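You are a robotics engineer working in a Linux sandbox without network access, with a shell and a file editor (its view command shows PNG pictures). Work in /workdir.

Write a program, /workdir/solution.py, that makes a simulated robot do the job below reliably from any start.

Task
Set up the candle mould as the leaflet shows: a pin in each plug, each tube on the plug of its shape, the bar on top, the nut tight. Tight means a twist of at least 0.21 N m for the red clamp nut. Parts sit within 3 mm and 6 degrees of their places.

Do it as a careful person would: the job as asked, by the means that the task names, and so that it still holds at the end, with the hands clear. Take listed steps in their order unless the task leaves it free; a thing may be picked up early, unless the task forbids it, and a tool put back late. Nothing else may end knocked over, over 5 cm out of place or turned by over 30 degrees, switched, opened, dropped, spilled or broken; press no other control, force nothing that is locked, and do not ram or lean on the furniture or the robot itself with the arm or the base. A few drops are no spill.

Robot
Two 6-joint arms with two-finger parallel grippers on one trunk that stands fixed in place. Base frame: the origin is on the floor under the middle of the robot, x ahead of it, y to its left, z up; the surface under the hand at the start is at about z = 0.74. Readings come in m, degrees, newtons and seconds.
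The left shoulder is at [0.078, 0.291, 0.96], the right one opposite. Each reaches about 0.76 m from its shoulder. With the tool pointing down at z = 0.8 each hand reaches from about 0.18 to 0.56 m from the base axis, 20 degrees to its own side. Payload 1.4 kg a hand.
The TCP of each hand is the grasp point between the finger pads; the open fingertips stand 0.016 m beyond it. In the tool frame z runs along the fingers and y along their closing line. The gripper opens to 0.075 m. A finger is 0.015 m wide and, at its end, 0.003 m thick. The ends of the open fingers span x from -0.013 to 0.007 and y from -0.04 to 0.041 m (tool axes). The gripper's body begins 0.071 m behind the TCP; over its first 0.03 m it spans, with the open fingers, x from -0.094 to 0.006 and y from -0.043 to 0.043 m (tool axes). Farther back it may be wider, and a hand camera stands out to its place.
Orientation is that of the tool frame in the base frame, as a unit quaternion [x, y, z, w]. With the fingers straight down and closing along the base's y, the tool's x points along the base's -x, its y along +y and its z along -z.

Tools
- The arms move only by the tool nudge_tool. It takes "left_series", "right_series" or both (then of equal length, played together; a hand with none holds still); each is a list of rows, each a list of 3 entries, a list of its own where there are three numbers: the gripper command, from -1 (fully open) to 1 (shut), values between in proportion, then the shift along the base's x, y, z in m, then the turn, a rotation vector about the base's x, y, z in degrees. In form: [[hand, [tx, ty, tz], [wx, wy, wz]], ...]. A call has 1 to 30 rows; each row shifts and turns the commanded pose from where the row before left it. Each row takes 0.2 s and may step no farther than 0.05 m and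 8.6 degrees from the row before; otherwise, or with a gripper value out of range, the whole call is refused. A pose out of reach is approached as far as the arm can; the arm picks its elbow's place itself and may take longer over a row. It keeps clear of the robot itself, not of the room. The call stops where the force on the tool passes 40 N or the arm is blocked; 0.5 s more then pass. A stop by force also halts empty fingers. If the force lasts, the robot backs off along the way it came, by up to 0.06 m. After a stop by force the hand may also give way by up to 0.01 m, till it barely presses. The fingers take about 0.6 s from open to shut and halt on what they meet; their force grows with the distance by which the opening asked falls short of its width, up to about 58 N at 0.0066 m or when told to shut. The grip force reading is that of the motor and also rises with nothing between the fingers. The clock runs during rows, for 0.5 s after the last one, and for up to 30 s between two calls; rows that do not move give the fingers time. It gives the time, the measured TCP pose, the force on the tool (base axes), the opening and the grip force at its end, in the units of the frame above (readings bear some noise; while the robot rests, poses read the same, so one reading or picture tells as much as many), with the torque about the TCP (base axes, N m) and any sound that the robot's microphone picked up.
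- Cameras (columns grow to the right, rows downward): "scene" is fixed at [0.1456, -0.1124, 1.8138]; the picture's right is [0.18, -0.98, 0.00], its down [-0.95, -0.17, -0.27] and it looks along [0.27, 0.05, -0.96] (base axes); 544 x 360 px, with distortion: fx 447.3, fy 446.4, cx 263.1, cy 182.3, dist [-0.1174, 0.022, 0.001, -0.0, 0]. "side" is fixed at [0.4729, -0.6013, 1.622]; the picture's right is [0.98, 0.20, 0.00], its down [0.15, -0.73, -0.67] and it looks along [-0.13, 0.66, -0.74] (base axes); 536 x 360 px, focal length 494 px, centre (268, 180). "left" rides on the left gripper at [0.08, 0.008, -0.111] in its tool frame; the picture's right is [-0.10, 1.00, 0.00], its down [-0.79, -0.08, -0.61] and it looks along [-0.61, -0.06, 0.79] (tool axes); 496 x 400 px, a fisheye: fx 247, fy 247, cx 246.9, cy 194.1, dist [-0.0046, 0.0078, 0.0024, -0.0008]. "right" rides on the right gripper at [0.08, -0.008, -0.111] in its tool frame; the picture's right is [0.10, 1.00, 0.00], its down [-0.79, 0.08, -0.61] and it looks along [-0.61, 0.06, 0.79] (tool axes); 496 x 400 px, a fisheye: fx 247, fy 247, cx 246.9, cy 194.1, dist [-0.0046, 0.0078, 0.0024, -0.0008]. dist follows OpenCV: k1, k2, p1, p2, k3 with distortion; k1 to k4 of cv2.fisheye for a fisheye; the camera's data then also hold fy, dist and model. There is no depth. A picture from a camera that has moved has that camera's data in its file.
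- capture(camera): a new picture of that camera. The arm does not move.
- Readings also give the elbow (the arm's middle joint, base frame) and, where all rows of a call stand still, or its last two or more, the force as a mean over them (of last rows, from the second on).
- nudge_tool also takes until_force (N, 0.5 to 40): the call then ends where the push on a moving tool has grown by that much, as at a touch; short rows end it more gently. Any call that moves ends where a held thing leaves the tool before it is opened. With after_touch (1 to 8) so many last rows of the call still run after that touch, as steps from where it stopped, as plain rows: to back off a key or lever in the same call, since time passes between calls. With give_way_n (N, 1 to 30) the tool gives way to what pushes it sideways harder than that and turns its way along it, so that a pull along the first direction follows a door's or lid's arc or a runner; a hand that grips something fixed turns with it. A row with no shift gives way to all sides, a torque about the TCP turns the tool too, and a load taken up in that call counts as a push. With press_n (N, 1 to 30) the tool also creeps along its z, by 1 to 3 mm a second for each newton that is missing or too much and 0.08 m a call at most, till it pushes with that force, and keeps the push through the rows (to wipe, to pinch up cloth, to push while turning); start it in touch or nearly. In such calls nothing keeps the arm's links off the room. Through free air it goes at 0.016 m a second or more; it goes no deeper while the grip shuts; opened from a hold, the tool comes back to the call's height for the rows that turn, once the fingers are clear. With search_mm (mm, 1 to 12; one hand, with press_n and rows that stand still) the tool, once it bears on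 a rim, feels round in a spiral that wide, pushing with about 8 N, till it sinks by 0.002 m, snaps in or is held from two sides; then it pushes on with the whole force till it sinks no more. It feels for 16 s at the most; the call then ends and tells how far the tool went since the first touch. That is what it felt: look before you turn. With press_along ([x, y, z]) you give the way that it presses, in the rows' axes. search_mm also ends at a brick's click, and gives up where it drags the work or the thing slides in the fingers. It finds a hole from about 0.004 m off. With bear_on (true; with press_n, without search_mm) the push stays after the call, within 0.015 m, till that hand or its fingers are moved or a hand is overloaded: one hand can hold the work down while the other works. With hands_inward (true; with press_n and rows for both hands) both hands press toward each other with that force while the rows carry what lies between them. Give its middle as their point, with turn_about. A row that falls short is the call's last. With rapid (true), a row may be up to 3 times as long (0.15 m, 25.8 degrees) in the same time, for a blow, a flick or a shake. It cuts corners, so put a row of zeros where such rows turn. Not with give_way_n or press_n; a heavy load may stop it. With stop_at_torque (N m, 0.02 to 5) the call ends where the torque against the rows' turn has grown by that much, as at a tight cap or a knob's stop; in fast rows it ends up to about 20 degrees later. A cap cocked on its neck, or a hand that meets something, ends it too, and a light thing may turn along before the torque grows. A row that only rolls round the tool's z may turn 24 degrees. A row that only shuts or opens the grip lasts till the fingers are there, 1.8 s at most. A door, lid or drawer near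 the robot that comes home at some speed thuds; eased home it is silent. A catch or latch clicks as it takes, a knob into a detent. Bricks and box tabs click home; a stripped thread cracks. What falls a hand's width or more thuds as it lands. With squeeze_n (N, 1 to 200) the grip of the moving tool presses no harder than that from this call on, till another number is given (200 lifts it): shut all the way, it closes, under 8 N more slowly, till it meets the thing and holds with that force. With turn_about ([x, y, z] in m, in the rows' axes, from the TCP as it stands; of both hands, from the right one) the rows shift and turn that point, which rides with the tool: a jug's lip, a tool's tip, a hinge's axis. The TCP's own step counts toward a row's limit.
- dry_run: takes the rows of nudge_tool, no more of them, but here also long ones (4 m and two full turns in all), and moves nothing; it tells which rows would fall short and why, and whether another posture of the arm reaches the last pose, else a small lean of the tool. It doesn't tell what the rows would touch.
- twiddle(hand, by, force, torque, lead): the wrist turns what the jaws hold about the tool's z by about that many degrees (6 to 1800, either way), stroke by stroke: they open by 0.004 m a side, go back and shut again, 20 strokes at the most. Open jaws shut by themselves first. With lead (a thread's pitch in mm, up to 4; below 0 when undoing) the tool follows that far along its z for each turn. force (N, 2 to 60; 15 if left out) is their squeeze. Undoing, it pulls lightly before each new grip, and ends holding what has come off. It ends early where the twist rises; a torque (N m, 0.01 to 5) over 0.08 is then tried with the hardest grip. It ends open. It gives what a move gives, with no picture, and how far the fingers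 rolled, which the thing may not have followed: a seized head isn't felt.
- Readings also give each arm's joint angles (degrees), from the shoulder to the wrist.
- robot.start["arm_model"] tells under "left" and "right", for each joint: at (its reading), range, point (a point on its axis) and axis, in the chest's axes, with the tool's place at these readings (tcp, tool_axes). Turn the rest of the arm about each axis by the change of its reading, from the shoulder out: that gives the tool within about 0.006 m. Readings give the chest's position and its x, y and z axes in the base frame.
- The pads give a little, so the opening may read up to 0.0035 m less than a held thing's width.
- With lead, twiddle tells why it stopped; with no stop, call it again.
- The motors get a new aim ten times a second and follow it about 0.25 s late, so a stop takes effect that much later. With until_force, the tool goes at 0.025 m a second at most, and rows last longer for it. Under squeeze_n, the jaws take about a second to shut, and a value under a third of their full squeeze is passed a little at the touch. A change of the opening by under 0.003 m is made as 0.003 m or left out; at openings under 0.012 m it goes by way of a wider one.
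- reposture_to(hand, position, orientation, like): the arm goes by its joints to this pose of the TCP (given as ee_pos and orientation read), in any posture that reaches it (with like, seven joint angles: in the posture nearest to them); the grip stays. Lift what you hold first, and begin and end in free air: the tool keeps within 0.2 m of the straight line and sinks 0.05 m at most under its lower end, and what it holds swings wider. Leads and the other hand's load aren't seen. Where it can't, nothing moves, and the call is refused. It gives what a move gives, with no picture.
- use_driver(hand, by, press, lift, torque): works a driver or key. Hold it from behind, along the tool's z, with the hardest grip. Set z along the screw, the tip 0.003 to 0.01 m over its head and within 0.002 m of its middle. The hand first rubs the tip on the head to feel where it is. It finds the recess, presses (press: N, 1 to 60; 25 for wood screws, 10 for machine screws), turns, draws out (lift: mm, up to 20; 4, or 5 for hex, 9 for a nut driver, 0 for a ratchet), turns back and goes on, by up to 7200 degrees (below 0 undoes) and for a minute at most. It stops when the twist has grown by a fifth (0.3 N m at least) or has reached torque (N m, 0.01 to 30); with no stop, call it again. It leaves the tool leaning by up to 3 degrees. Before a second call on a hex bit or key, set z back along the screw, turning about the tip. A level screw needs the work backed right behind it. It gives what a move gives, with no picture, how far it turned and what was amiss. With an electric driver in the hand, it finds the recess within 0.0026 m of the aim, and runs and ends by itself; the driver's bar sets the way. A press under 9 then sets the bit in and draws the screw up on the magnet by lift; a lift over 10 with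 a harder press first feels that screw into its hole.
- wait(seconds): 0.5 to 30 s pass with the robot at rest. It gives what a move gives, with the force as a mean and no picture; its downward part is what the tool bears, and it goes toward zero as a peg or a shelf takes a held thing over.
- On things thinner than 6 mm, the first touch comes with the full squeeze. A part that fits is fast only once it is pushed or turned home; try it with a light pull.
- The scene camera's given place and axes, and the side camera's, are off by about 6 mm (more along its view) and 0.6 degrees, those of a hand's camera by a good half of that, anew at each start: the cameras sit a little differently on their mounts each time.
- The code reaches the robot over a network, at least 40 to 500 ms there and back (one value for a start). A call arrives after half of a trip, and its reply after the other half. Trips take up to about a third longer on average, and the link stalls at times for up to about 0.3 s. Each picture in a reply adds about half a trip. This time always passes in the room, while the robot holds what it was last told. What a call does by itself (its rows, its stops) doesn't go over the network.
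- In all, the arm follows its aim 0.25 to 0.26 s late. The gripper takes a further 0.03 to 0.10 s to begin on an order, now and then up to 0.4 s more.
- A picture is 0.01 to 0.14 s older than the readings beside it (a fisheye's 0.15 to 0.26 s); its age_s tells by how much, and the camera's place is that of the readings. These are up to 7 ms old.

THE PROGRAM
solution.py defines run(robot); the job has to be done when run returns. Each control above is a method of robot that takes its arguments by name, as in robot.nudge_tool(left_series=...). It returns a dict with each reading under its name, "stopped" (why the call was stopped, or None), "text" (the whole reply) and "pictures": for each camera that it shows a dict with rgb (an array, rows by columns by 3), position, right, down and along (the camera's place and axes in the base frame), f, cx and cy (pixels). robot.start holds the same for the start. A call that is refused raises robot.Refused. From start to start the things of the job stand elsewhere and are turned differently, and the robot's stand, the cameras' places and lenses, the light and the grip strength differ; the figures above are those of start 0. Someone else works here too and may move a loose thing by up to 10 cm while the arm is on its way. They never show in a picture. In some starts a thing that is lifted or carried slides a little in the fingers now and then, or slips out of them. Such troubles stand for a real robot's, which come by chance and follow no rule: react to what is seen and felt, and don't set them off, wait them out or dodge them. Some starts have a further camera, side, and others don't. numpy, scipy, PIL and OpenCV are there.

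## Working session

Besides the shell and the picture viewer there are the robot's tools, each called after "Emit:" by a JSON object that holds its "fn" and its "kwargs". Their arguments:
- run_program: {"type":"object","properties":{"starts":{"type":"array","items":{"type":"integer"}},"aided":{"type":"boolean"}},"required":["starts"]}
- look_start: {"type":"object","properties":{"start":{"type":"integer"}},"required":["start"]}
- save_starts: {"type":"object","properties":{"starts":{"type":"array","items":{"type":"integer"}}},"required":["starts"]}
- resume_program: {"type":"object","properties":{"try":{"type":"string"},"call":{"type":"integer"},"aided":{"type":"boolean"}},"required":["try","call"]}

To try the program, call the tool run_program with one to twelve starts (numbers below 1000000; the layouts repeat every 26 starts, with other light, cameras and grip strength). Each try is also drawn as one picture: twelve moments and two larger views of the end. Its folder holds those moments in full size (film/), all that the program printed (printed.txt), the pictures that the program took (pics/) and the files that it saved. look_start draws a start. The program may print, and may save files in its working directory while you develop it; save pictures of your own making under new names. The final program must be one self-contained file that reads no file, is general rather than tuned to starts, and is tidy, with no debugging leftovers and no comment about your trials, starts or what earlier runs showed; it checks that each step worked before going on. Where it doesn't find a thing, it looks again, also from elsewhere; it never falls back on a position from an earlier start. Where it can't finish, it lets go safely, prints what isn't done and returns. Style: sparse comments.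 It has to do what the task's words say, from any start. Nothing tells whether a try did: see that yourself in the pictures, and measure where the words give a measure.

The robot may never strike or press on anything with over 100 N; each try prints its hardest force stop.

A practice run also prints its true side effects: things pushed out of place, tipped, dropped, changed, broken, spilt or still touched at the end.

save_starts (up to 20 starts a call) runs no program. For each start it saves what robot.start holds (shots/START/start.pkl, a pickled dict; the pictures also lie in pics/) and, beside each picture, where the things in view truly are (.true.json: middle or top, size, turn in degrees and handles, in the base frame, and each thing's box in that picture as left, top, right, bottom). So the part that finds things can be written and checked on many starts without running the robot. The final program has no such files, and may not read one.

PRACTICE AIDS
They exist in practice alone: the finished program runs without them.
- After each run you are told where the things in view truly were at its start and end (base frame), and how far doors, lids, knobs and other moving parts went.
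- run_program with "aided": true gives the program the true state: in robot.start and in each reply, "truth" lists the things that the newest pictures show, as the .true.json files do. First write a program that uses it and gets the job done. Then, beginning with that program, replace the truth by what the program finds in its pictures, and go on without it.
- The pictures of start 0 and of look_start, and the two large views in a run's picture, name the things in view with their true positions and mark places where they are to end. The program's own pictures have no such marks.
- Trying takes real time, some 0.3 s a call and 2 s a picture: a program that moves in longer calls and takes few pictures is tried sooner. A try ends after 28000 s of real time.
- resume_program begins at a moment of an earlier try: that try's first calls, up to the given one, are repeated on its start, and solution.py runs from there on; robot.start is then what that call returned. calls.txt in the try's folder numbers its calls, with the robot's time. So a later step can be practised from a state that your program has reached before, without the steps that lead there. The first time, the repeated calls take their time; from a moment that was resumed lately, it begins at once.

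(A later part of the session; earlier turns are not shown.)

```bash
cd /workdir/dev; cat p1.py; cat build.sh
```

```text
"""Sets up the candle mould: pins, tubes, bar, nut.

The scene camera gives a map of the kit. Each hand calibrates its arm and camera on the
mould base, then fits known part outlines in its own pictures to pick and place the parts.
Poses are 4x4 matrices in the base frame; lengths are in metres, angles in radians.
"""
import copy

import cv2
import numpy as np
from scipy.optimize import least_squares
from scipy.spatial.transform import Rotation

TABLE = 0.74
UP = np.array([0.0, 0.0, 1.0])
rad = np.radians
norm = np.linalg.norm


class Trouble(Exception):
    """A step did not work out."""


# ---------------------------------------------------------------- geometry

def rot(axis, angle):
    angle = np.asarray(angle, float)
    R = np.zeros(angle.shape + (3, 3))
    i, j = (axis + 1) % 3, (axis + 2) % 3
    R[..., axis, axis] = 1
    R[..., i, i] = R[..., j, j] = np.cos(angle)
    R[..., j, i] = np.sin(angle)
    R[..., i, j] = -np.sin(angle)
    return R


def expm(w):
    w = np.array(w, float)
    return Rotation.from_rotvec(w.reshape(-1, 3)).as_matrix().reshape(w.shape + (3,))


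def logm(R):
    return Rotation.from_matrix(R.reshape(-1, 3, 3)).as_rotvec().reshape(R.shape[:-1])


def pose(p=(0, 0, 0), R=np.eye(3)):
    p = np.asarray(p, float)
    T = np.zeros(np.broadcast_shapes(p.shape[:-1], R.shape[:-2]) + (4, 4))
    T[..., :3, :3], T[..., :3, 3], T[..., 3, 3] = R, p, 1
    return T


def inv(T):
    R = T[..., :3, :3].swapaxes(-1, -2)
    return pose(-(R @ T[..., :3, 3:])[..., 0], R)


def apply(T, P):
    P = np.asarray(P, float)
    if P.ndim == 1:
        return T[..., :3, :3] @ P + T[..., :3, 3]
    return P @ T[..., :3, :3].swapaxes(-1, -2) + T[..., None, :3, 3]


def shifted(T, d):
    return pose(d) @ T


def nudged(T, d):
    """T shifted by d[:3] and turned about its own origin by d[3:], in world axes."""
    return pose(T[..., :3, 3] + d[..., :3], expm(d[..., 3:]) @ T[..., :3, :3])


def offset(A, B):
    turn = logm(A[..., :3, :3] @ B[..., :3, :3].swapaxes(-1, -2))
    return np.concatenate([A[..., :3, 3] - B[..., :3, 3], turn], -1)


def flat(x, y, yaw=0.0, z=TABLE):
    return pose(np.stack(np.broadcast_arrays(x, y, z), -1), rot(2, yaw))


def yaw_of(T):
    return np.arctan2(T[..., 1, 0], T[..., 0, 0])


def lean_of(T):
    return np.arccos(np.clip(T[..., 2, 2], -1, 1))


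def unit(v):
    return v / (norm(v, axis=-1, keepdims=True) + 1e-12)


def ramp(x, low, high):
    return np.clip((x - low) / (high - low), 0, 1)


def spread(mm, degrees, axes=np.eye(3)):
    """Pose covariance from standard deviations along the given axes."""
    sigma = np.r_[np.ones(3) * mm * 1e-3, rad(np.ones(3) * degrees)]
    A = np.kron(np.eye(2), axes)
    return A @ np.diag(sigma ** 2) @ A.T


def hinged(cov, arm):
    """A covariance about the point at arm from a frame's origin, restated for that origin."""
    lever = np.eye(6)
    lever[:3, 3:] = np.cross(arm, np.eye(3)).T
    return lever @ cov @ lever.T


def levelled(T):
    return flat(T[0, 3], T[1, 3], yaw_of(T))


def turned_about(point, R):
    return pose(point) @ pose(R=R) @ pose(-np.asarray(point))


def tool_axes(azimuth, tilt):
    """Fingers down, leaning by tilt toward azimuth, with the closing line level."""
    return rot(2, azimuth) @ rot(1, np.pi - np.asarray(tilt))


# ---------------------------------------------------------------- cameras

def sample(image, uv):
    uv = np.asarray(uv, np.float32)
    grid = uv.reshape(len(uv), -1, 2)
    values = cv2.remap(image, grid, None, cv2.INTER_LINEAR, borderMode=cv2.BORDER_REPLICATE)
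    return values.reshape(uv.shape[:-1] + image.shape[2:])


class View:
    """One picture with its lens, its pose and a map of what blocks its sight."""

    def __init__(self, picture, gains=1.0):
        self.image = (np.asarray(picture['rgb']) * gains).astype(np.float32)
        axes = np.array([picture['right'], picture['down'], picture['along']], float).T
        self.T = pose(picture['position'], Rotation.from_matrix(axes).as_matrix())
        self.focal = np.array([picture['f'], picture.get('fy', picture['f'])], float)
        self.centre = np.array([picture['cx'], picture['cy']], float)
        self.fisheye = picture.get('model') == 'fisheye'
        self.dist = np.array(picture.get('dist', np.zeros(5)), float)
        self.size = np.array(self.image.shape[1::-1])
        self.blocked = np.zeros(self.image.shape[:2], np.float32)
        self.changed = self.blocked + 1

    @property
    def eye(self):
        return self.T[:3, 3]

    def project(self, P):
        X, k = (P - self.eye) @ self.T[:3, :3], self.dist
        if self.fisheye:
            r = np.hypot(X[..., 0], X[..., 1]) + 1e-12
            t = np.arctan2(r, X[..., 2])
            u = np.minimum(t * t, 2.5)
            xy = X[..., :2] * (t * (1 + u * (k[0] + u * (k[1] + u * (k[2] + u * k[3])))) / r)[..., None]
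        else:
            x, y = np.moveaxis(X[..., :2] / np.maximum(X[..., 2:], 1e-3), -1, 0)
            u = np.minimum(x * x + y * y, 1.5)
            g = 1 + u * (k[0] + u * (k[1] + u * k[4]))
            xy = np.stack([x * g + 2 * k[2] * x * y + k[3] * (u + 2 * x * x),
                           y * g + 2 * k[3] * x * y + k[2] * (u + 2 * y * y)], -1)
        return xy * self.focal + self.centre

    def without(self, shells, margin=2):
        """A copy in which the convex hulls of these point sets block the sight."""
        view = copy.copy(self)
        view.blocked = self.blocked.copy()
        for P in shells:
            if ((P - self.eye) @ self.T[:3, 2]).min() > 0:
                corners = cv2.convexHull(np.clip(self.project(P), -3000, 3000).round().astype(np.int32))
                cv2.fillConvexPoly(view.blocked, corners, 1)
                cv2.polylines(view.blocked, [corners], True, 1, 2 * margin)
        return view

    def shows(self, uv):
        inside = ((uv > 2) & (uv < self.size - 3)).all(-1)
        if self.fisheye:
            inside &= norm(uv - self.centre, axis=-1) < 1.1 * self.focal[0]
        return inside & (sample(self.blocked, uv) < 0.5)

    def plan(self, z, middle, half, step):
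        """The picture laid onto the level plane at z: colours, validity and the grid."""
        ticks = np.arange(-half, half, step)
        grid = np.stack(np.broadcast_arrays(middle[0] + ticks[:, None], middle[1] + ticks, z), -1)
        uv = self.project(grid)
        pixels = step * self.focal[0] / norm(np.r_[middle[:2], z] - self.eye)
        image = cv2.GaussianBlur(self.image, (0, 0), max(0.3, 0.35 * pixels))
        return sample(image, uv), self.shows(uv), grid
#!/bin/bash
# build.sh final | dev [state.pkl] [extra.py]
cd /workdir/dev
if [ "$1" = final ]; then cat p[0-9].py > ../solution.py
else { cat p[0-9].py; echo; echo "RESUME='$2'"; [ -n "$3" ] && cat $3; cat trace.py; } > ../solution.py; fi
python3 -c "import ast;ast.parse(open('/workdir/solution.py').read())" && wc -l ../solution.py
```

```bash
cd /workdir/dev; cat p2.py
```

```text
# ---------------------------------------------------------------- what the parts look like

RED = np.array([1.0, -0.6, -0.4])
BRIGHT = np.full(3, 1 / 3)
GREY_ON_MAT = np.array([-1.0, 2.0, -1.0])
ANY = np.zeros(3)


def brightness(c):
    return np.log(c.mean(-1) + 8)


def excess(c, more, less):
    return (c[..., more] - c[..., less]) / (c[..., more] + c[..., less] + 12)


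def redness(c):
    return ramp(excess(c, 0, 1), 0.12, 0.22) * ramp(np.abs(excess(c, 1, 2) - 0.02), 0.24, 0.15)


def blueness(c):
    return ramp(excess(c, 2, 0), 0.12, 0.28)


def greenness(c):
    return ramp(np.minimum(excess(c, 1, 0), excess(c, 1, 2) + 0.06), 0.03, 0.13)


def amberness(c):
    return ramp(excess(c, 1, 2), 0.08, 0.25) * ramp(excess(c, 0, 1), -0.02, 0.04)


def greyness(c):
    return ramp(np.ptp(c, axis=-1) / (c.mean(-1) + 20), 0.36, 0.2)


def warmth(c):
    return excess(c, 1, 2)


def brownness(c):
    return ramp(excess(c, 0, 1), 0.02, 0.05) * ramp(np.abs(warmth(c) - 0.075), 0.1, 0.05)


class Outline:
    """A convex outline: its corners, and points on its sides with their outward normals."""

    def __init__(self, corners, spacing=0.004):
        self.corners = np.array(corners, float)
        points, normals = [], []
        for a, b in zip(self.corners, np.roll(self.corners, -1, 0)):
            n = max(1, int(round(norm(b - a) / spacing)) - 1)
            points += [a + (b - a) * (k + 1) / (n + 1) for k in range(n)]
            normals += [unit((b - a)[::-1] * [1, -1])] * n
        self.points, self.normals = np.array(points), np.array(normals)


def ellipse(a, b=None, n=32):
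    t = np.arange(n) * 2 * np.pi / n
    return Outline(np.c_[a * np.cos(t), (b or a) * np.sin(t)] / np.cos(np.pi / n), 1)


def polygon(n, apothem):
    t = (np.arange(n) + 0.5) * 2 * np.pi / n
    return Outline(np.c_[np.cos(t), np.sin(t)] * apothem / np.cos(np.pi / n))


def rectangle(a, b, spacing=0.006):
    return Outline([(a, b), (-a, b), (-a, -b), (a, -b)], spacing)


def edges(points, along, outward, colour, contrast=20.0, weight=1.0):
    """Rows of point, tangent, outward direction, colour step, usual contrast and weight."""
    rows = np.zeros((len(points), 14))
    rows[:, :3], rows[:, 3:6], rows[:, 6:9] = points, along, outward
    rows[:, 9:12], rows[:, 12], rows[:, 13] = colour, contrast, weight
    return rows


def loop(outline, z, colour, at=(0, 0), **kind):
    N = np.c_[outline.normals, np.zeros(len(outline.normals))]
    return edges(np.c_[outline.points + at, np.full(len(N), z)], np.cross(UP, N), N, colour, **kind)


def facing(outline, eye, at=(0, 0)):
    return ((eye[:2] - outline.points - at) * outline.normals).sum(1)


def flanks(outline, low, high, eye, colour, **kind):
    """The silhouette of a prism's walls, without the end that faces the eye."""
    rows = []
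    near = facing(outline, eye) > 0.03 * norm(eye)
    for z, sign in ((low, -1), (high, 1)):
        if sign * (eye[2] - z) < 0:
            rows.append(loop(outline, z, colour, **kind)[near])
            rows[-1][:, 6:9] = sign * UP
    if near.any():
        across = unit(np.array([-eye[1], eye[0]]))
        sight = outline.corners - eye[:2]
        bearing = sight @ across / norm(sight, axis=1)
        z = np.linspace(low, high, int((high - low) / 0.005) + 3)[1:-1]
        for k, sign in ((bearing.argmax(), 1), (bearing.argmin(), -1)):
            points = np.c_[np.tile(outline.corners[k], (len(z), 1)), z]
            rows.append(edges(points, UP, np.r_[sign * across, 0], colour, **kind))
    return rows


def end_toward(eye, height):
    return [z for z, sign in ((0, -1), (height, 1)) if sign * (eye[2] - z) > 0.1 * norm(eye)]


class Part:
    """A rigid thing whose frame lies in the middle of its foot, z up.

    Its solids are rows of middle (3), half size (3) and the radius of the upright edges. It looks
    alike turns times in a full turn (0: always). It belongs at place in the mould's frame, and
    is brought down to it from rise above; from entry above on, it has to fit to within leeway.
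    After a fall it may have toppled, and may be propped up on something by an angle like prop.
    """
    turns, sides = 1, np.arange(0, 360, 15)
    best_tilt, sweep, squeeze, weight = 15, 0, 200, 0.0
    rise, entry, leeway, skew, peek, stirs = 0.046, 0.016, 0.002, np.pi, 0.0, 0
    in_block, fallen, topples, prop = False, False, False, rad(8)

    def __init__(self, name, half, height, radius=0.0):
        self.name, self.half, self.height, self.level = name, np.array(half), height, height
        self.solids = np.array([[0, 0, height / 2, *half, height / 2, radius]])
        self.T = self.place = self.seat = None
        self.lost = True

    @property
    def middle(self):
        return apply(self.T, UP * self.height / 2)

    @property
    def top(self):
        return max(P[:, 2].max() for P in self.shell())

    def at(self, T):
        twin = copy.copy(self)
        twin.T = T
        return twin

    def flipped(self):
        return self.at(self.T @ turned_about(UP * self.height / 2, rot(0, np.pi)))

    def resting(self, middle, R, floor=TABLE):
        """The pose with these axes in which it rests on a floor, with its middle over a point."""
        T = pose(middle, R) @ pose(-UP * self.height / 2)
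        return shifted(T, UP * (floor - min(P[:, 2].min() for P in self.at(T).shell())))

    def sprawls(self, middle, yaw):
        """The ways in which it may lie after a fall: flat, or propped up at either end."""
        return [self.resting(middle, rot(2, yaw) @ rot(1, self.topples * np.pi / 2 + k * self.prop)) for k in (0, -1, 1)]

    def blur(self, T):
        """The covariance of a rough pose T of the loose part."""
        if self.fallen:
            return hinged(spread((3.5, 3.5, 2), 6), T[:3, 2] * self.height / 2)
        return spread((3, 3, 1), (0.3, 0.3, 4))

    def aliases(self, T):
        """Other poses of the loose part that may have been mistaken for T."""
        if not self.fallen:
            return []
        poses = [T] + self.sprawls(self.at(T).middle, np.arctan2(T[1, 2], T[0, 2]))[:3 * self.topples]
        return [shifted(T, rot(2, way)[0] * 0.007) for T in poses for way in rad([0, 120, 240])]

    def width(self, side):
        return 2 * self.half[1]

    def play(self):
        """The covariance of its pose when it sits in its place."""
        return spread(1, (0.5, 0.5, 2))

    def pinches(self, tilt):
        """Where to grip, as a height on the part, the point of the tool that goes there, and a cost."""
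        return [(0.0015 + 0.006 * np.cos(tilt) + 0.006 * abs(np.sin(tilt)), (-0.001, 0, 0.01), 0)]

    def balls(self):
        r = self.half.min() if self.height > 0.02 else self.height
        x, z = (np.linspace(a, b, int((b - a) / max(r, 0.006)) + 2) for a, b in (
            (r - self.half[0], self.half[0] - r), (r / 2, max(r / 2, self.height - r / 2))))
        return np.array([(a, 0, b, r) for a in np.unique(x) for b in np.unique(z)])

    def distance(self, P):
        """How far points lie outside the part."""
        P, nearest = apply(inv(self.T), P), np.inf
        for s in self.solids:
            d = np.abs(P - s[:3]) - s[3:6] + (s[6], s[6], 0)
            side = np.hypot(np.maximum(d[..., 0], 0), np.maximum(d[..., 1], 0)) - s[6]
            nearest = np.minimum(nearest, np.hypot(np.maximum(side, 0), np.maximum(d[..., 2], 0))
                                 + np.minimum(np.maximum(side, d[..., 2]), 0))
        return nearest

    def shell(self):
        """Points round each solid, for its shadow in a picture."""
        t = np.arange(16) * np.pi / 8 + 0.01
        ring = np.c_[np.cos(t), np.sin(t)]
        for s in self.solids:
            xy = s[:2] + np.sign(ring) * (s[3:5] - s[6]) + ring * s[6]
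            yield apply(self.T, np.vstack([np.c_[xy, np.full(16, s[2] + k * s[5])] for k in (-1, 1)]))


class Base(Part):
    sure = 0.6
    PLATE, PLUG_TOP, POST_TOP, HOLE_DEPTH = 0.0198, 0.0358, 0.112, 0.016
    SEATS = (0.1, 0.044, -0.044, -0.1)
    PLUGS = (ellipse(0.019), polygon(4, 0.0171), ellipse(0.0142, 0.0225), polygon(6, 0.0175))
    RIM, HOLE, POST = rectangle(0.1343, 0.0398, 0.008), ellipse(0.0035, n=10), ellipse(0.004, n=16)

    def __init__(self):
        super().__init__('base', (0.135, 0.04), self.PLATE)
        plugs = [[x, 0, 0.028, 0.02, 0.021, 0.008, 0.012] for x in self.SEATS]
        self.solids = np.vstack([self.solids, plugs, [0, 0, 0.056, 0.004, 0.004, 0.056, 0.004]])
        self.covered, self.post_foot = [False] * 4, self.PLATE
        self.level = self.PLUG_TOP

    def edges(self, eye):
        near = facing(self.RIM, eye)
        rows = [loop(self.RIM, self.PLATE, GREY_ON_MAT, contrast=14, weight=0.4)[near < 0],
                loop(self.RIM, self.PLATE, BRIGHT, contrast=14, weight=0.4)[near > 0.02],
                loop(self.RIM, 0.0038, -BRIGHT, contrast=14, weight=0.3)[near > 0.06]]
        for x, plug, covered in zip(self.SEATS, self.PLUGS, self.covered):
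            if not covered:
                slope = facing(plug, eye, (x, 0)) / (eye[2] - self.PLUG_TOP)
                side = loop(plug, np.nan, RED, (x, 0), contrast=25)
                side[:, 2] = np.where(slope > 0, self.PLATE, self.PLUG_TOP + np.where(slope > -0.85, -0.0017, 0.0003))
                side[:, :3] -= 0.00165 * side[:, 6:9] * (slope <= -0.85)[:, None]
                rows += [side, loop(self.HOLE, self.PLUG_TOP, (-0.7, -0.2, -0.1), (x, 0), weight=0.6)]
        return np.vstack(rows + flanks(self.POST, self.post_foot, self.POST_TOP - 0.005, eye, ANY, weight=0.5)[-2:])

    def gains(self, view):
        """The colour gains that make the grey plate look grey."""
        spots = [(x, y, self.PLATE) for x in (-0.125, -0.072, -0.015, 0.015, 0.072, 0.125) for y in (-0.033, 0.033)]
        uv = view.project(apply(self.T, spots))
        colours = sample(view.image, uv[view.shows(uv)] if view.shows(uv).any() else uv) + 1
        return np.clip(np.median(colours.mean(1, keepdims=True) / colours, 0), 0.85, 1.18)

    def likeness(self, plan):
        inner = np.vstack([plug.points[::3] - 0.005 * plug.normals[::3] + (x, 0)
                           for x, plug in zip(self.SEATS, self.PLUGS)])
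        between = [(x, y) for x in (-0.072, 0, 0.072) for y in (-0.03, 0.03)]
        return plan.mean(redness, inner) * (1 - plan.mean(redness, between))


class Pin(Part):
    turns, best_tilt, weight, sure, topples, prop = 0, 25, 0.15, 0.6, True, rad(15)
    SIDE, tint = ellipse(0.002, n=12), staticmethod(greyness)

    def __init__(self):
        super().__init__('pin', (0.002, 0.002), 0.09, 0.002)
        self.sunk, self.in_block = 0.0, True

    def play(self):
        return hinged(spread(0.3, (2, 2, 0.1)), UP * 0.009)

    def pinches(self, tilt):
        tips = [(-0.002, 0, 0.0135), (0.001, 0, 0.0135), (0.0035, 0, 0.014)] * self.fallen
        return [(height, point, cost + 300 * (point[2] - 0.005))
                for height, cost in ((0.055, 0), (0.07, 0.5)) for point in [(-0.002, 0, 0.005)] + tips]

    def edges(self, eye):
        rows = flanks(self.SIDE, self.sunk + 0.002, self.height - 0.002, eye, ANY, contrast=16)[-2:]
        across = unit(np.cross(UP, eye))
        for z, out in ((0.0006, -UP), (self.height - 0.0006, UP))[self.sunk > 0:]:
            rows.append(edges([z * UP], across, out, ANY, contrast=12, weight=2))
            rows += [edges([z * UP - 0.0015 * out + 0.0013 * k * across], 0.4 * k * across - out, k * across + out, ANY, 14)
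                     for k in (-1, 1)]
        return np.vstack(rows)


class Tube(Part):
    weight, rise, stirs, topples, prop = 1.15, 0.105, 1, True, rad(30)
    WALL = 0.0032

    def __init__(self, name, shape, half, radius, turns, sides, tint, sure):
        super().__init__(name + ' tube', half, 0.07, radius)
        self.outer, self.inner, self.turns, self.tint = shape(0), shape(self.WALL), turns, tint
        self.sides, self.sure = np.arange(90, 450, sides), sure

    def width(self, side):
        return np.ptp(self.outer.corners @ (-np.sin(side), np.cos(side)))

    def pinches(self, tilt):
        deep, shallow = (-0.002, 0, 0.005), (-0.003, 0, 0.011)
        return [(0.045, deep, 0), (0.052, deep, 0.2), (0.06, deep, 0.8), (0.059, shallow, 2), (0.063, shallow, 4)]

    def edges(self, eye):
        shiny = self.fallen and self.tint is greyness  # on its side, its highlight would pass for an edge
        rows = flanks(self.outer, 0, self.height, eye, GREY_ON_MAT if shiny else ANY, contrast=16, weight=0.7)
        for z in end_toward(eye, self.height):
            near, open_view = facing(self.outer, eye) > 0, ramp(abs(unit(eye - z * UP)[2]), 0.05, 0.7)
            rim = ANY if self.fallen else BRIGHT
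            rows += [loop(self.inner, z, -rim, weight=open_view), loop(self.outer, z, rim, weight=open_view)[near],
                     loop(self.outer, z, ANY, weight=0.7)[~near]]
        return np.vstack(rows)

    def likeness(self, plan):
        P, N = self.outer.points[::2], self.outer.normals[::2]
        rim = P - N * self.WALL / 2
        ridge = (0.75 * plan.step(brightness, rim, P - 0.007 * N, 0.3)
                 + 0.25 * plan.step(brightness, rim, P + 0.004 * N, 0.15))
        return ridge * (0.2 + 0.8 * plan.mean(self.tint, np.vstack([rim, rim, P - 0.005 * N])))


class Bar(Part):
    turns, sides, best_tilt, weight, sure = 2, np.array([0, 180]), -5, 1.45, 0.66
    entry, leeway, skew, peek, stirs = 0.022, 0.001, rad(0.7), 0.023, 3
    FACE = rectangle(0.128, 0.009)
    HOLES = [(x, ellipse(0.00365 if x else 0.0046, n=12)) for x in Base.SEATS + (0,)]

    def __init__(self):
        super().__init__('bar', (0.128, 0.009), 0.01)

    def aliases(self, T):
        return [T @ pose((x, 0, 0)) for x in np.arange(-0.104, 0.105, 0.008)]

    def edges(self, eye):
        z = self.height if eye[2] > 0 else 0
        return np.vstack([loop(self.FACE, z, BRIGHT, weight=0.7)]
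                         + [loop(hole, z, -BRIGHT, (x, 0)) for x, hole in self.HOLES])

    def likeness(self, plan):
        xs = np.array([-0.12, -0.085, -0.06, -0.022, 0.022, 0.06, 0.085, 0.12])
        face = np.array([(x, y) for x in xs for y in (-0.005, 0.005)])
        holes = np.array([(x, 0) for x, _ in self.HOLES])
        return (plan.step(brightness, face, face * (1, 2.8), 0.25) * plan.mean(greyness, face[::2])
                * (0.4 + 0.6 * plan.step(brightness, holes + (0.009, 0), holes, 0.2)))


class Nut(Part):
    turns, best_tilt, sweep, squeeze, weight, sure = 0, 10, 6, 30, 0.4, 0.68
    rise, entry, leeway = 0.04, 0.012, 0.001
    PITCH, THREAD_START, FIRMNESS = 0.00125, 0.0075, 0.8
    SIDE, BORE, BOSS = ellipse(0.0155, n=28), ellipse(0.004, n=10), 0.004

    def __init__(self):
        super().__init__('nut', (0.016, 0.016), 0.015, 0.016)

    def pinches(self, tilt):
        above = 0.0025 if self.seat is None else 0.0045
        return [(above + 0.006 * np.cos(tilt) + 0.006 * abs(np.sin(tilt)), (-0.001, 0, 0.01), 0)]

    def edges(self, eye):
        rows = flanks(self.SIDE, self.BOSS, self.height, eye, ANY, contrast=16)
        for z in end_toward(eye, self.height):
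            near = facing(self.SIDE, eye) > 0
            rows += [loop(self.SIDE, z, ANY)[~near], loop(self.BORE, z, (-1, 0, 0)),
                     loop(self.SIDE, z, (0.8, 0.1, 0.1), weight=0.5)[near]]
        return np.vstack(rows)

    def likeness(self, plan):
        N = self.SIDE.normals[::2]
        return (plan.mean(redness, 0.011 * N) * ramp(plan.mean(redness, 0.022 * N), 0.9, 0.15)
                * (0.1 + 0.9 * plan.step(brightness, 0.009 * N[::2], 0 * N[::2], 0.7)))


class Footprint:
    """What a toppled tube or pin covers in a plan view."""
    turns = 2

    def __init__(self, part):
        self.tint, self.level, self.half = part.tint, part.half[0], np.array([part.height / 2, part.half[1]])
        side = rectangle(*self.half, 0.008)
        self.inner = side.points - min(0.005, self.half[1]) * side.normals
        self.outer, self.sides = side.points + 0.005 * side.normals, side.normals[:, 1]

    def likeness(self, plan):
        steps = [plan.differ(brightness, self.inner[k], self.outer[k], 0.25)
                 + plan.differ(warmth, self.inner[k], self.outer[k], 0.1) for k in (self.sides >= 0, self.sides <= 0)]
        return plan.mean(self.tint, np.vstack([self.inner, 0.4 * self.inner])) * np.minimum(*steps) / 2


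class Crown:
    """What shows of the mould from close above: the rims of its tubes, the post and the bar."""
    name, POST_FACE = 'crown', ellipse(0.00315, n=12)

    def __init__(self, parts):
        self.tubes = [part for part in parts if isinstance(part, Tube) and part.seat is not None]
        self.bar = next((part for part in parts if isinstance(part, Bar) and part.seat is not None), None)

    def edges(self, eye):
        foot = Base.PLATE + (0.08 if self.bar else 0.07)
        rows = flanks(Base.POST, foot, Base.POST_TOP - 0.001, eye, ANY, weight=1)[-2:]
        rows.append(loop(self.POST_FACE, Base.POST_TOP, BRIGHT, contrast=50, weight=2))
        for part in self.tubes + [self.bar] * bool(self.bar):
            own = part.edges(apply(inv(part.seat), eye))
            own = own[own[:, 2] > part.height - 1e-4]
            own[:, :3], own[:, 13] = apply(part.seat, own[:, :3]), 0.3 * own[:, 13]
            own[:, 3:9] = (own[:, 3:9].reshape(-1, 3) @ part.seat[:3, :3].T).reshape(-1, 6)
            rows.append(own)
        return np.vstack(rows)


class Block(Part):
    turns, sure = 2, 0.62
    FACE = rectangle(0.075, 0.025)
    HOLES, HOLE_FLOOR = (-0.054, -0.018, 0.018, 0.054), 0.008

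    def __init__(self):
        super().__init__('pin block', (0.075, 0.025), 0.026)

    def edges(self, eye):
        near = facing(self.FACE, eye) > 0
        return np.vstack(flanks(self.FACE, 0, self.height, eye, -BRIGHT, weight=0.6)
                         + [loop(self.FACE, self.height, BRIGHT)[near],
                            loop(self.FACE, self.height, ANY, contrast=14)[~near]])

    def likeness(self, plan):
        P, N = self.FACE.points[::2], self.FACE.normals[::2]
        inner, outer, ends = P - 0.004 * N, P + 0.005 * N, np.abs(N[:, 0]) > 0.5
        return (np.minimum(*(plan.differ(warmth, inner[k], outer[k], 0.07) for k in (ends, ~ends)))
                * plan.mean(brownness, inner))


class Leaflet(Part):
    """A sheet that leans back; its frame lies in the middle of its lower edge, y to the front."""
    LEAN, LENGTH = rad(29), 0.297

    def __init__(self):
        super().__init__('leaflet', (0.21, 0.003), self.LENGTH)
        self.solids[0, [1, 4]] = -0.04, 0.043

    def edges(self, eye):
        x, z = np.linspace(-0.2, 0.2, 30), np.linspace(0.01, 0.29, 15)
        rows = [edges(np.c_[x, 0 * x, 0 * x + h], (1, 0, 0), k * UP, BRIGHT, weight=w)
                for h, k, w in ((0, -1, 1), (self.LENGTH, 1, 0.5))]
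        return np.vstack(rows + [edges(np.c_[0 * z + 0.21 * k, 0 * z, z], UP, (k, 0, 0), (0, 0.3, 0.7))
                                 for k in (-1, 1)])


def make_tubes():
    return [Tube('round', lambda d: ellipse(0.0231 - d), (0.023, 0.023), 0.023, 0, 15, greyness, 0.62),
            Tube('square', lambda d: polygon(4, 0.021 - d), (0.021, 0.021), 0, 4, 90, blueness, 0.47),
            Tube('oval', lambda d: ellipse(0.0182 - d, 0.0265 - d), (0.018, 0.0265), 0.018, 2, 90, amberness, 0.45),
            Tube('hexagonal', lambda d: polygon(6, 0.0214 - d), (0.0215, 0.0245), 0.019, 6, 60, greenness, 0.47)]


# ---------------------------------------------------------------- finding parts in pictures

class Plan:
    """Scores a pattern of points at every place of a plan view, for one yaw at a time."""

    def __init__(self, view, z, middle, half, size):
        self.cell, self.pad = 0.0016, int(size / 0.0016) + 2
        self.colours, valid, grid = view.plan(z, middle, half + self.pad * self.cell, self.cell)
        self.valid, self.layers, self.turn = valid.astype(np.float32), {}, np.eye(2)
        self.grid = self.at(grid, (0, 0))

    def at(self, layer, point):
        i, j = self.pad + np.round(self.turn @ point / self.cell).astype(int)
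        n = len(layer) - 2 * self.pad
        return layer[i:i + n, j:j + n]

    def layer(self, feature):
        if feature not in self.layers:
            self.layers[feature] = feature(self.colours).astype(np.float32)
        return self.layers[feature]

    def average(self, value, *points):
        total = count = 0
        for group in zip(*points):
            seen = self.at(self.valid, group[0]) * self.at(self.valid, group[-1])
            total, count = total + seen * value(*group), count + seen
        return total / np.maximum(count, 0.7 * len(points[0]))

    def mean(self, feature, points):
        return self.average(lambda p: self.at(self.layer(feature), p), points)

    def step(self, feature, high, low, full):
        F = self.layer(feature)
        return self.average(lambda a, b: np.clip((self.at(F, a) - self.at(F, b)) / full, 0, 1), high, low)

    def differ(self, feature, first, second, full):
        F = self.layer(feature)
        return self.average(lambda a, b: np.minimum(np.abs(self.at(F, a) - self.at(F, b)) / full, 1), first, second)


def detect(view, part, middle, half, allowed=None, count=4):
    """The likeliest upright poses of a part on the table, as (score, pose), best first."""
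    size = norm(part.half)
    plan = Plan(view, TABLE + part.level, middle, half, size + 0.012)
    span = 2 * np.pi / part.turns if part.turns else 1e-3
    best = np.zeros(plan.grid.shape[:2], np.float32)
    yaws = best.copy()
    for yaw in np.arange(0, span, 0.005 / size):
        plan.turn = rot(2, yaw)[:2, :2]
        score = part.likeness(plan)
        yaws[score > best], best = yaw, np.maximum(best, score)
    if allowed is not None:
        best *= allowed(plan.grid)
    best = cv2.GaussianBlur(best, (0, 0), 0.6) * 0.3 + best * 0.7
    found = []
    for _ in range(count):
        k = np.unravel_index(best.argmax(), best.shape)
        found.append((float(best[k]), flat(*plan.grid[k][:2], yaws[k])))
        best[norm(plan.grid - plan.grid[k], axis=-1) < 0.025] = 0
    return found


def edge_geometry(view, rows, T):
    P = apply(T, rows[:, :3])
    uv = view.project(P)
    along, outward = (view.project(P + 1e-4 * rows[:, k:k + 3] @ T[:3, :3].T) - uv for k in (3, 6))
    normal = unit(along[:, ::-1] * (1, -1))
    return P, uv, normal * np.sign((outward * normal).sum(1))[:, None]


def edge_strength(step, colour):
    """How strongly colour steps (..., rows, 3) agree with what each row expects."""
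    return np.where(colour.any(-1), (step * colour).sum(-1), norm(step, axis=-1) / 1.7)


def match_edges(view, rows, uv, normal, reach):
    """The nearest strong edge along each normal: its distance in pixels and a weight."""
    s = np.arange(-reach - 1.5, reach + 1.51, 0.5)
    tangent = normal[:, ::-1] * (1, -1)
    line = uv + s[:, None, None] * normal
    colours = sum(sample(view.image, line + k * tangent) for k in (-1, 0, 1)) / 3
    e, s = edge_strength(colours[:-2] - colours[2:], rows[:, 9:12]), s[1:-1]
    peaks = np.where((e[1:-1] >= e[:-2]) & (e[1:-1] >= e[2:]), e[1:-1], 0)
    peaks = np.sqrt(np.maximum(peaks, 0)) * np.exp(-0.5 * (s[1:-1, None] / reach) ** 2)
    k, i = peaks.argmax(0) + 1, np.arange(len(uv))
    a, b, c = e[k - 1, i], e[k, i], e[k + 1, i]
    distance = s[k] + 0.5 * np.clip(0.5 * (a - c) / np.minimum(a - 2 * b + c, -1e-6), -1, 1)
    light = np.clip(colours.mean((0, 2)) / 110, 0.5, 1)
    return distance, ramp(b / rows[:, 12] / light, 0.2, 1) * (peaks.max(0) > 0)


def visible_edges(view, part, T):
    rows = part.edges(apply(inv(T), view.eye))
    return rows[view.shows(view.project(apply(T, rows[:, :3])))]


class Fit:
    """A pose refined on a part's edges under a Gaussian prior, and how well it agrees."""

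    def __init__(self, view, part, prior, cov, start=None, reaches=(4, 3, 2, 1.5, 1.5)):
        T, firmness = prior if start is None else start, np.linalg.inv(cov)
        self.T, self.cov, self.quality, self.support, self.merit = T, cov, 0.0, 0.0, -np.inf
        for reach in reaches:
            rows = visible_edges(view, part, T)
            if len(rows) < 8:
                return
            P, uv, normal = edge_geometry(view, rows, T)
            distance, strength = match_edges(view, rows, uv, normal, reach)
            moved = view.project(apply(nudged(T, 1e-6 * np.eye(6)), rows[:, :3]))
            J = ((moved - uv) * normal).sum(-1).T / 1e-6
            d, drift = np.zeros(6), offset(T, prior)
            for _ in range(4):
                agree = strength / (1 + ((distance - J @ d) / max(0.9, reach / 1.6)) ** 2) ** 2
                w = agree * rows[:, 13] / 0.6 ** 2
                info = J.T @ (J * w[:, None])
                d = np.linalg.solve(info + firmness, J.T @ (w * distance) - firmness @ drift)
            T = nudged(T, d)
        self.T, self.cov = T, np.linalg.inv(info + firmness)
        self.support = agree @ rows[:, 13]
        self.quality = self.support / rows[:, 13].sum()
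        self.merit = self.support - 0.45 * rows[:, 13].sum() - 0.1 * (drift + d) @ firmness @ (drift + d)


def search(view, part, prior, cov, tries=3000, keep=4):
    """Like Fit, but first scans the prior's whole spread for the part's outline."""
    rows = part.edges(apply(inv(prior), view.eye))
    rows = rows[::len(rows) // 120 + 1]
    _, uv, normal = edge_geometry(view, rows, prior)
    random, root = np.random.default_rng(0), np.linalg.cholesky(cov)
    sweep = view.project(apply(nudged(prior, root.T), rows[:, :3])) - uv
    blur = np.clip(norm(sweep, axis=(0, 2)).mean() / 5, 1, 5)
    z, jitter = 1.3 * random.standard_normal((tries, 6)), 0.4
    z[0] = 0
    for width in np.geomspace(blur, 1, 4):
        image = cv2.GaussianBlur(view.image, (0, 0), 0.7 * width)
        uv = view.project(apply(nudged(prior, z @ root.T), rows[:, :3]))
        step = sample(image, uv - width * normal) - sample(image, uv + width * normal)
        agree = np.clip(edge_strength(step, rows[:, 9:12]) / (2.5 * rows[:, 12]), 0, 1)
        score = np.where(view.shows(uv), agree, 0.2) @ rows[:, 13] / rows[:, 13].sum()
        elite = z[np.argsort(0.002 * (z * z).sum(1) - score)[:tries // 40]]
        z = np.vstack([elite, np.repeat(elite, 15, 0) + jitter * random.standard_normal((15 * len(elite), 6))])
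        jitter *= 0.5
    starts = [prior] + list(nudged(prior, elite[:3 * keep:3] @ root.T))
    return max((Fit(view, part, prior, cov, T) for T in starts), key=lambda fit: fit.support)


def scan(view, part, prior, cov, others):
    """A search at the prior, or at one of the other poses where that fits clearly better."""
    usual = search(view, part, prior, cov, 600, 2)
    other = max((search(view, part, T, cov, 300, 1) for T in others), key=lambda fit: fit.merit, default=usual)
    return other if other.merit > usual.merit + 1 + 0.04 * usual.support else usual
```

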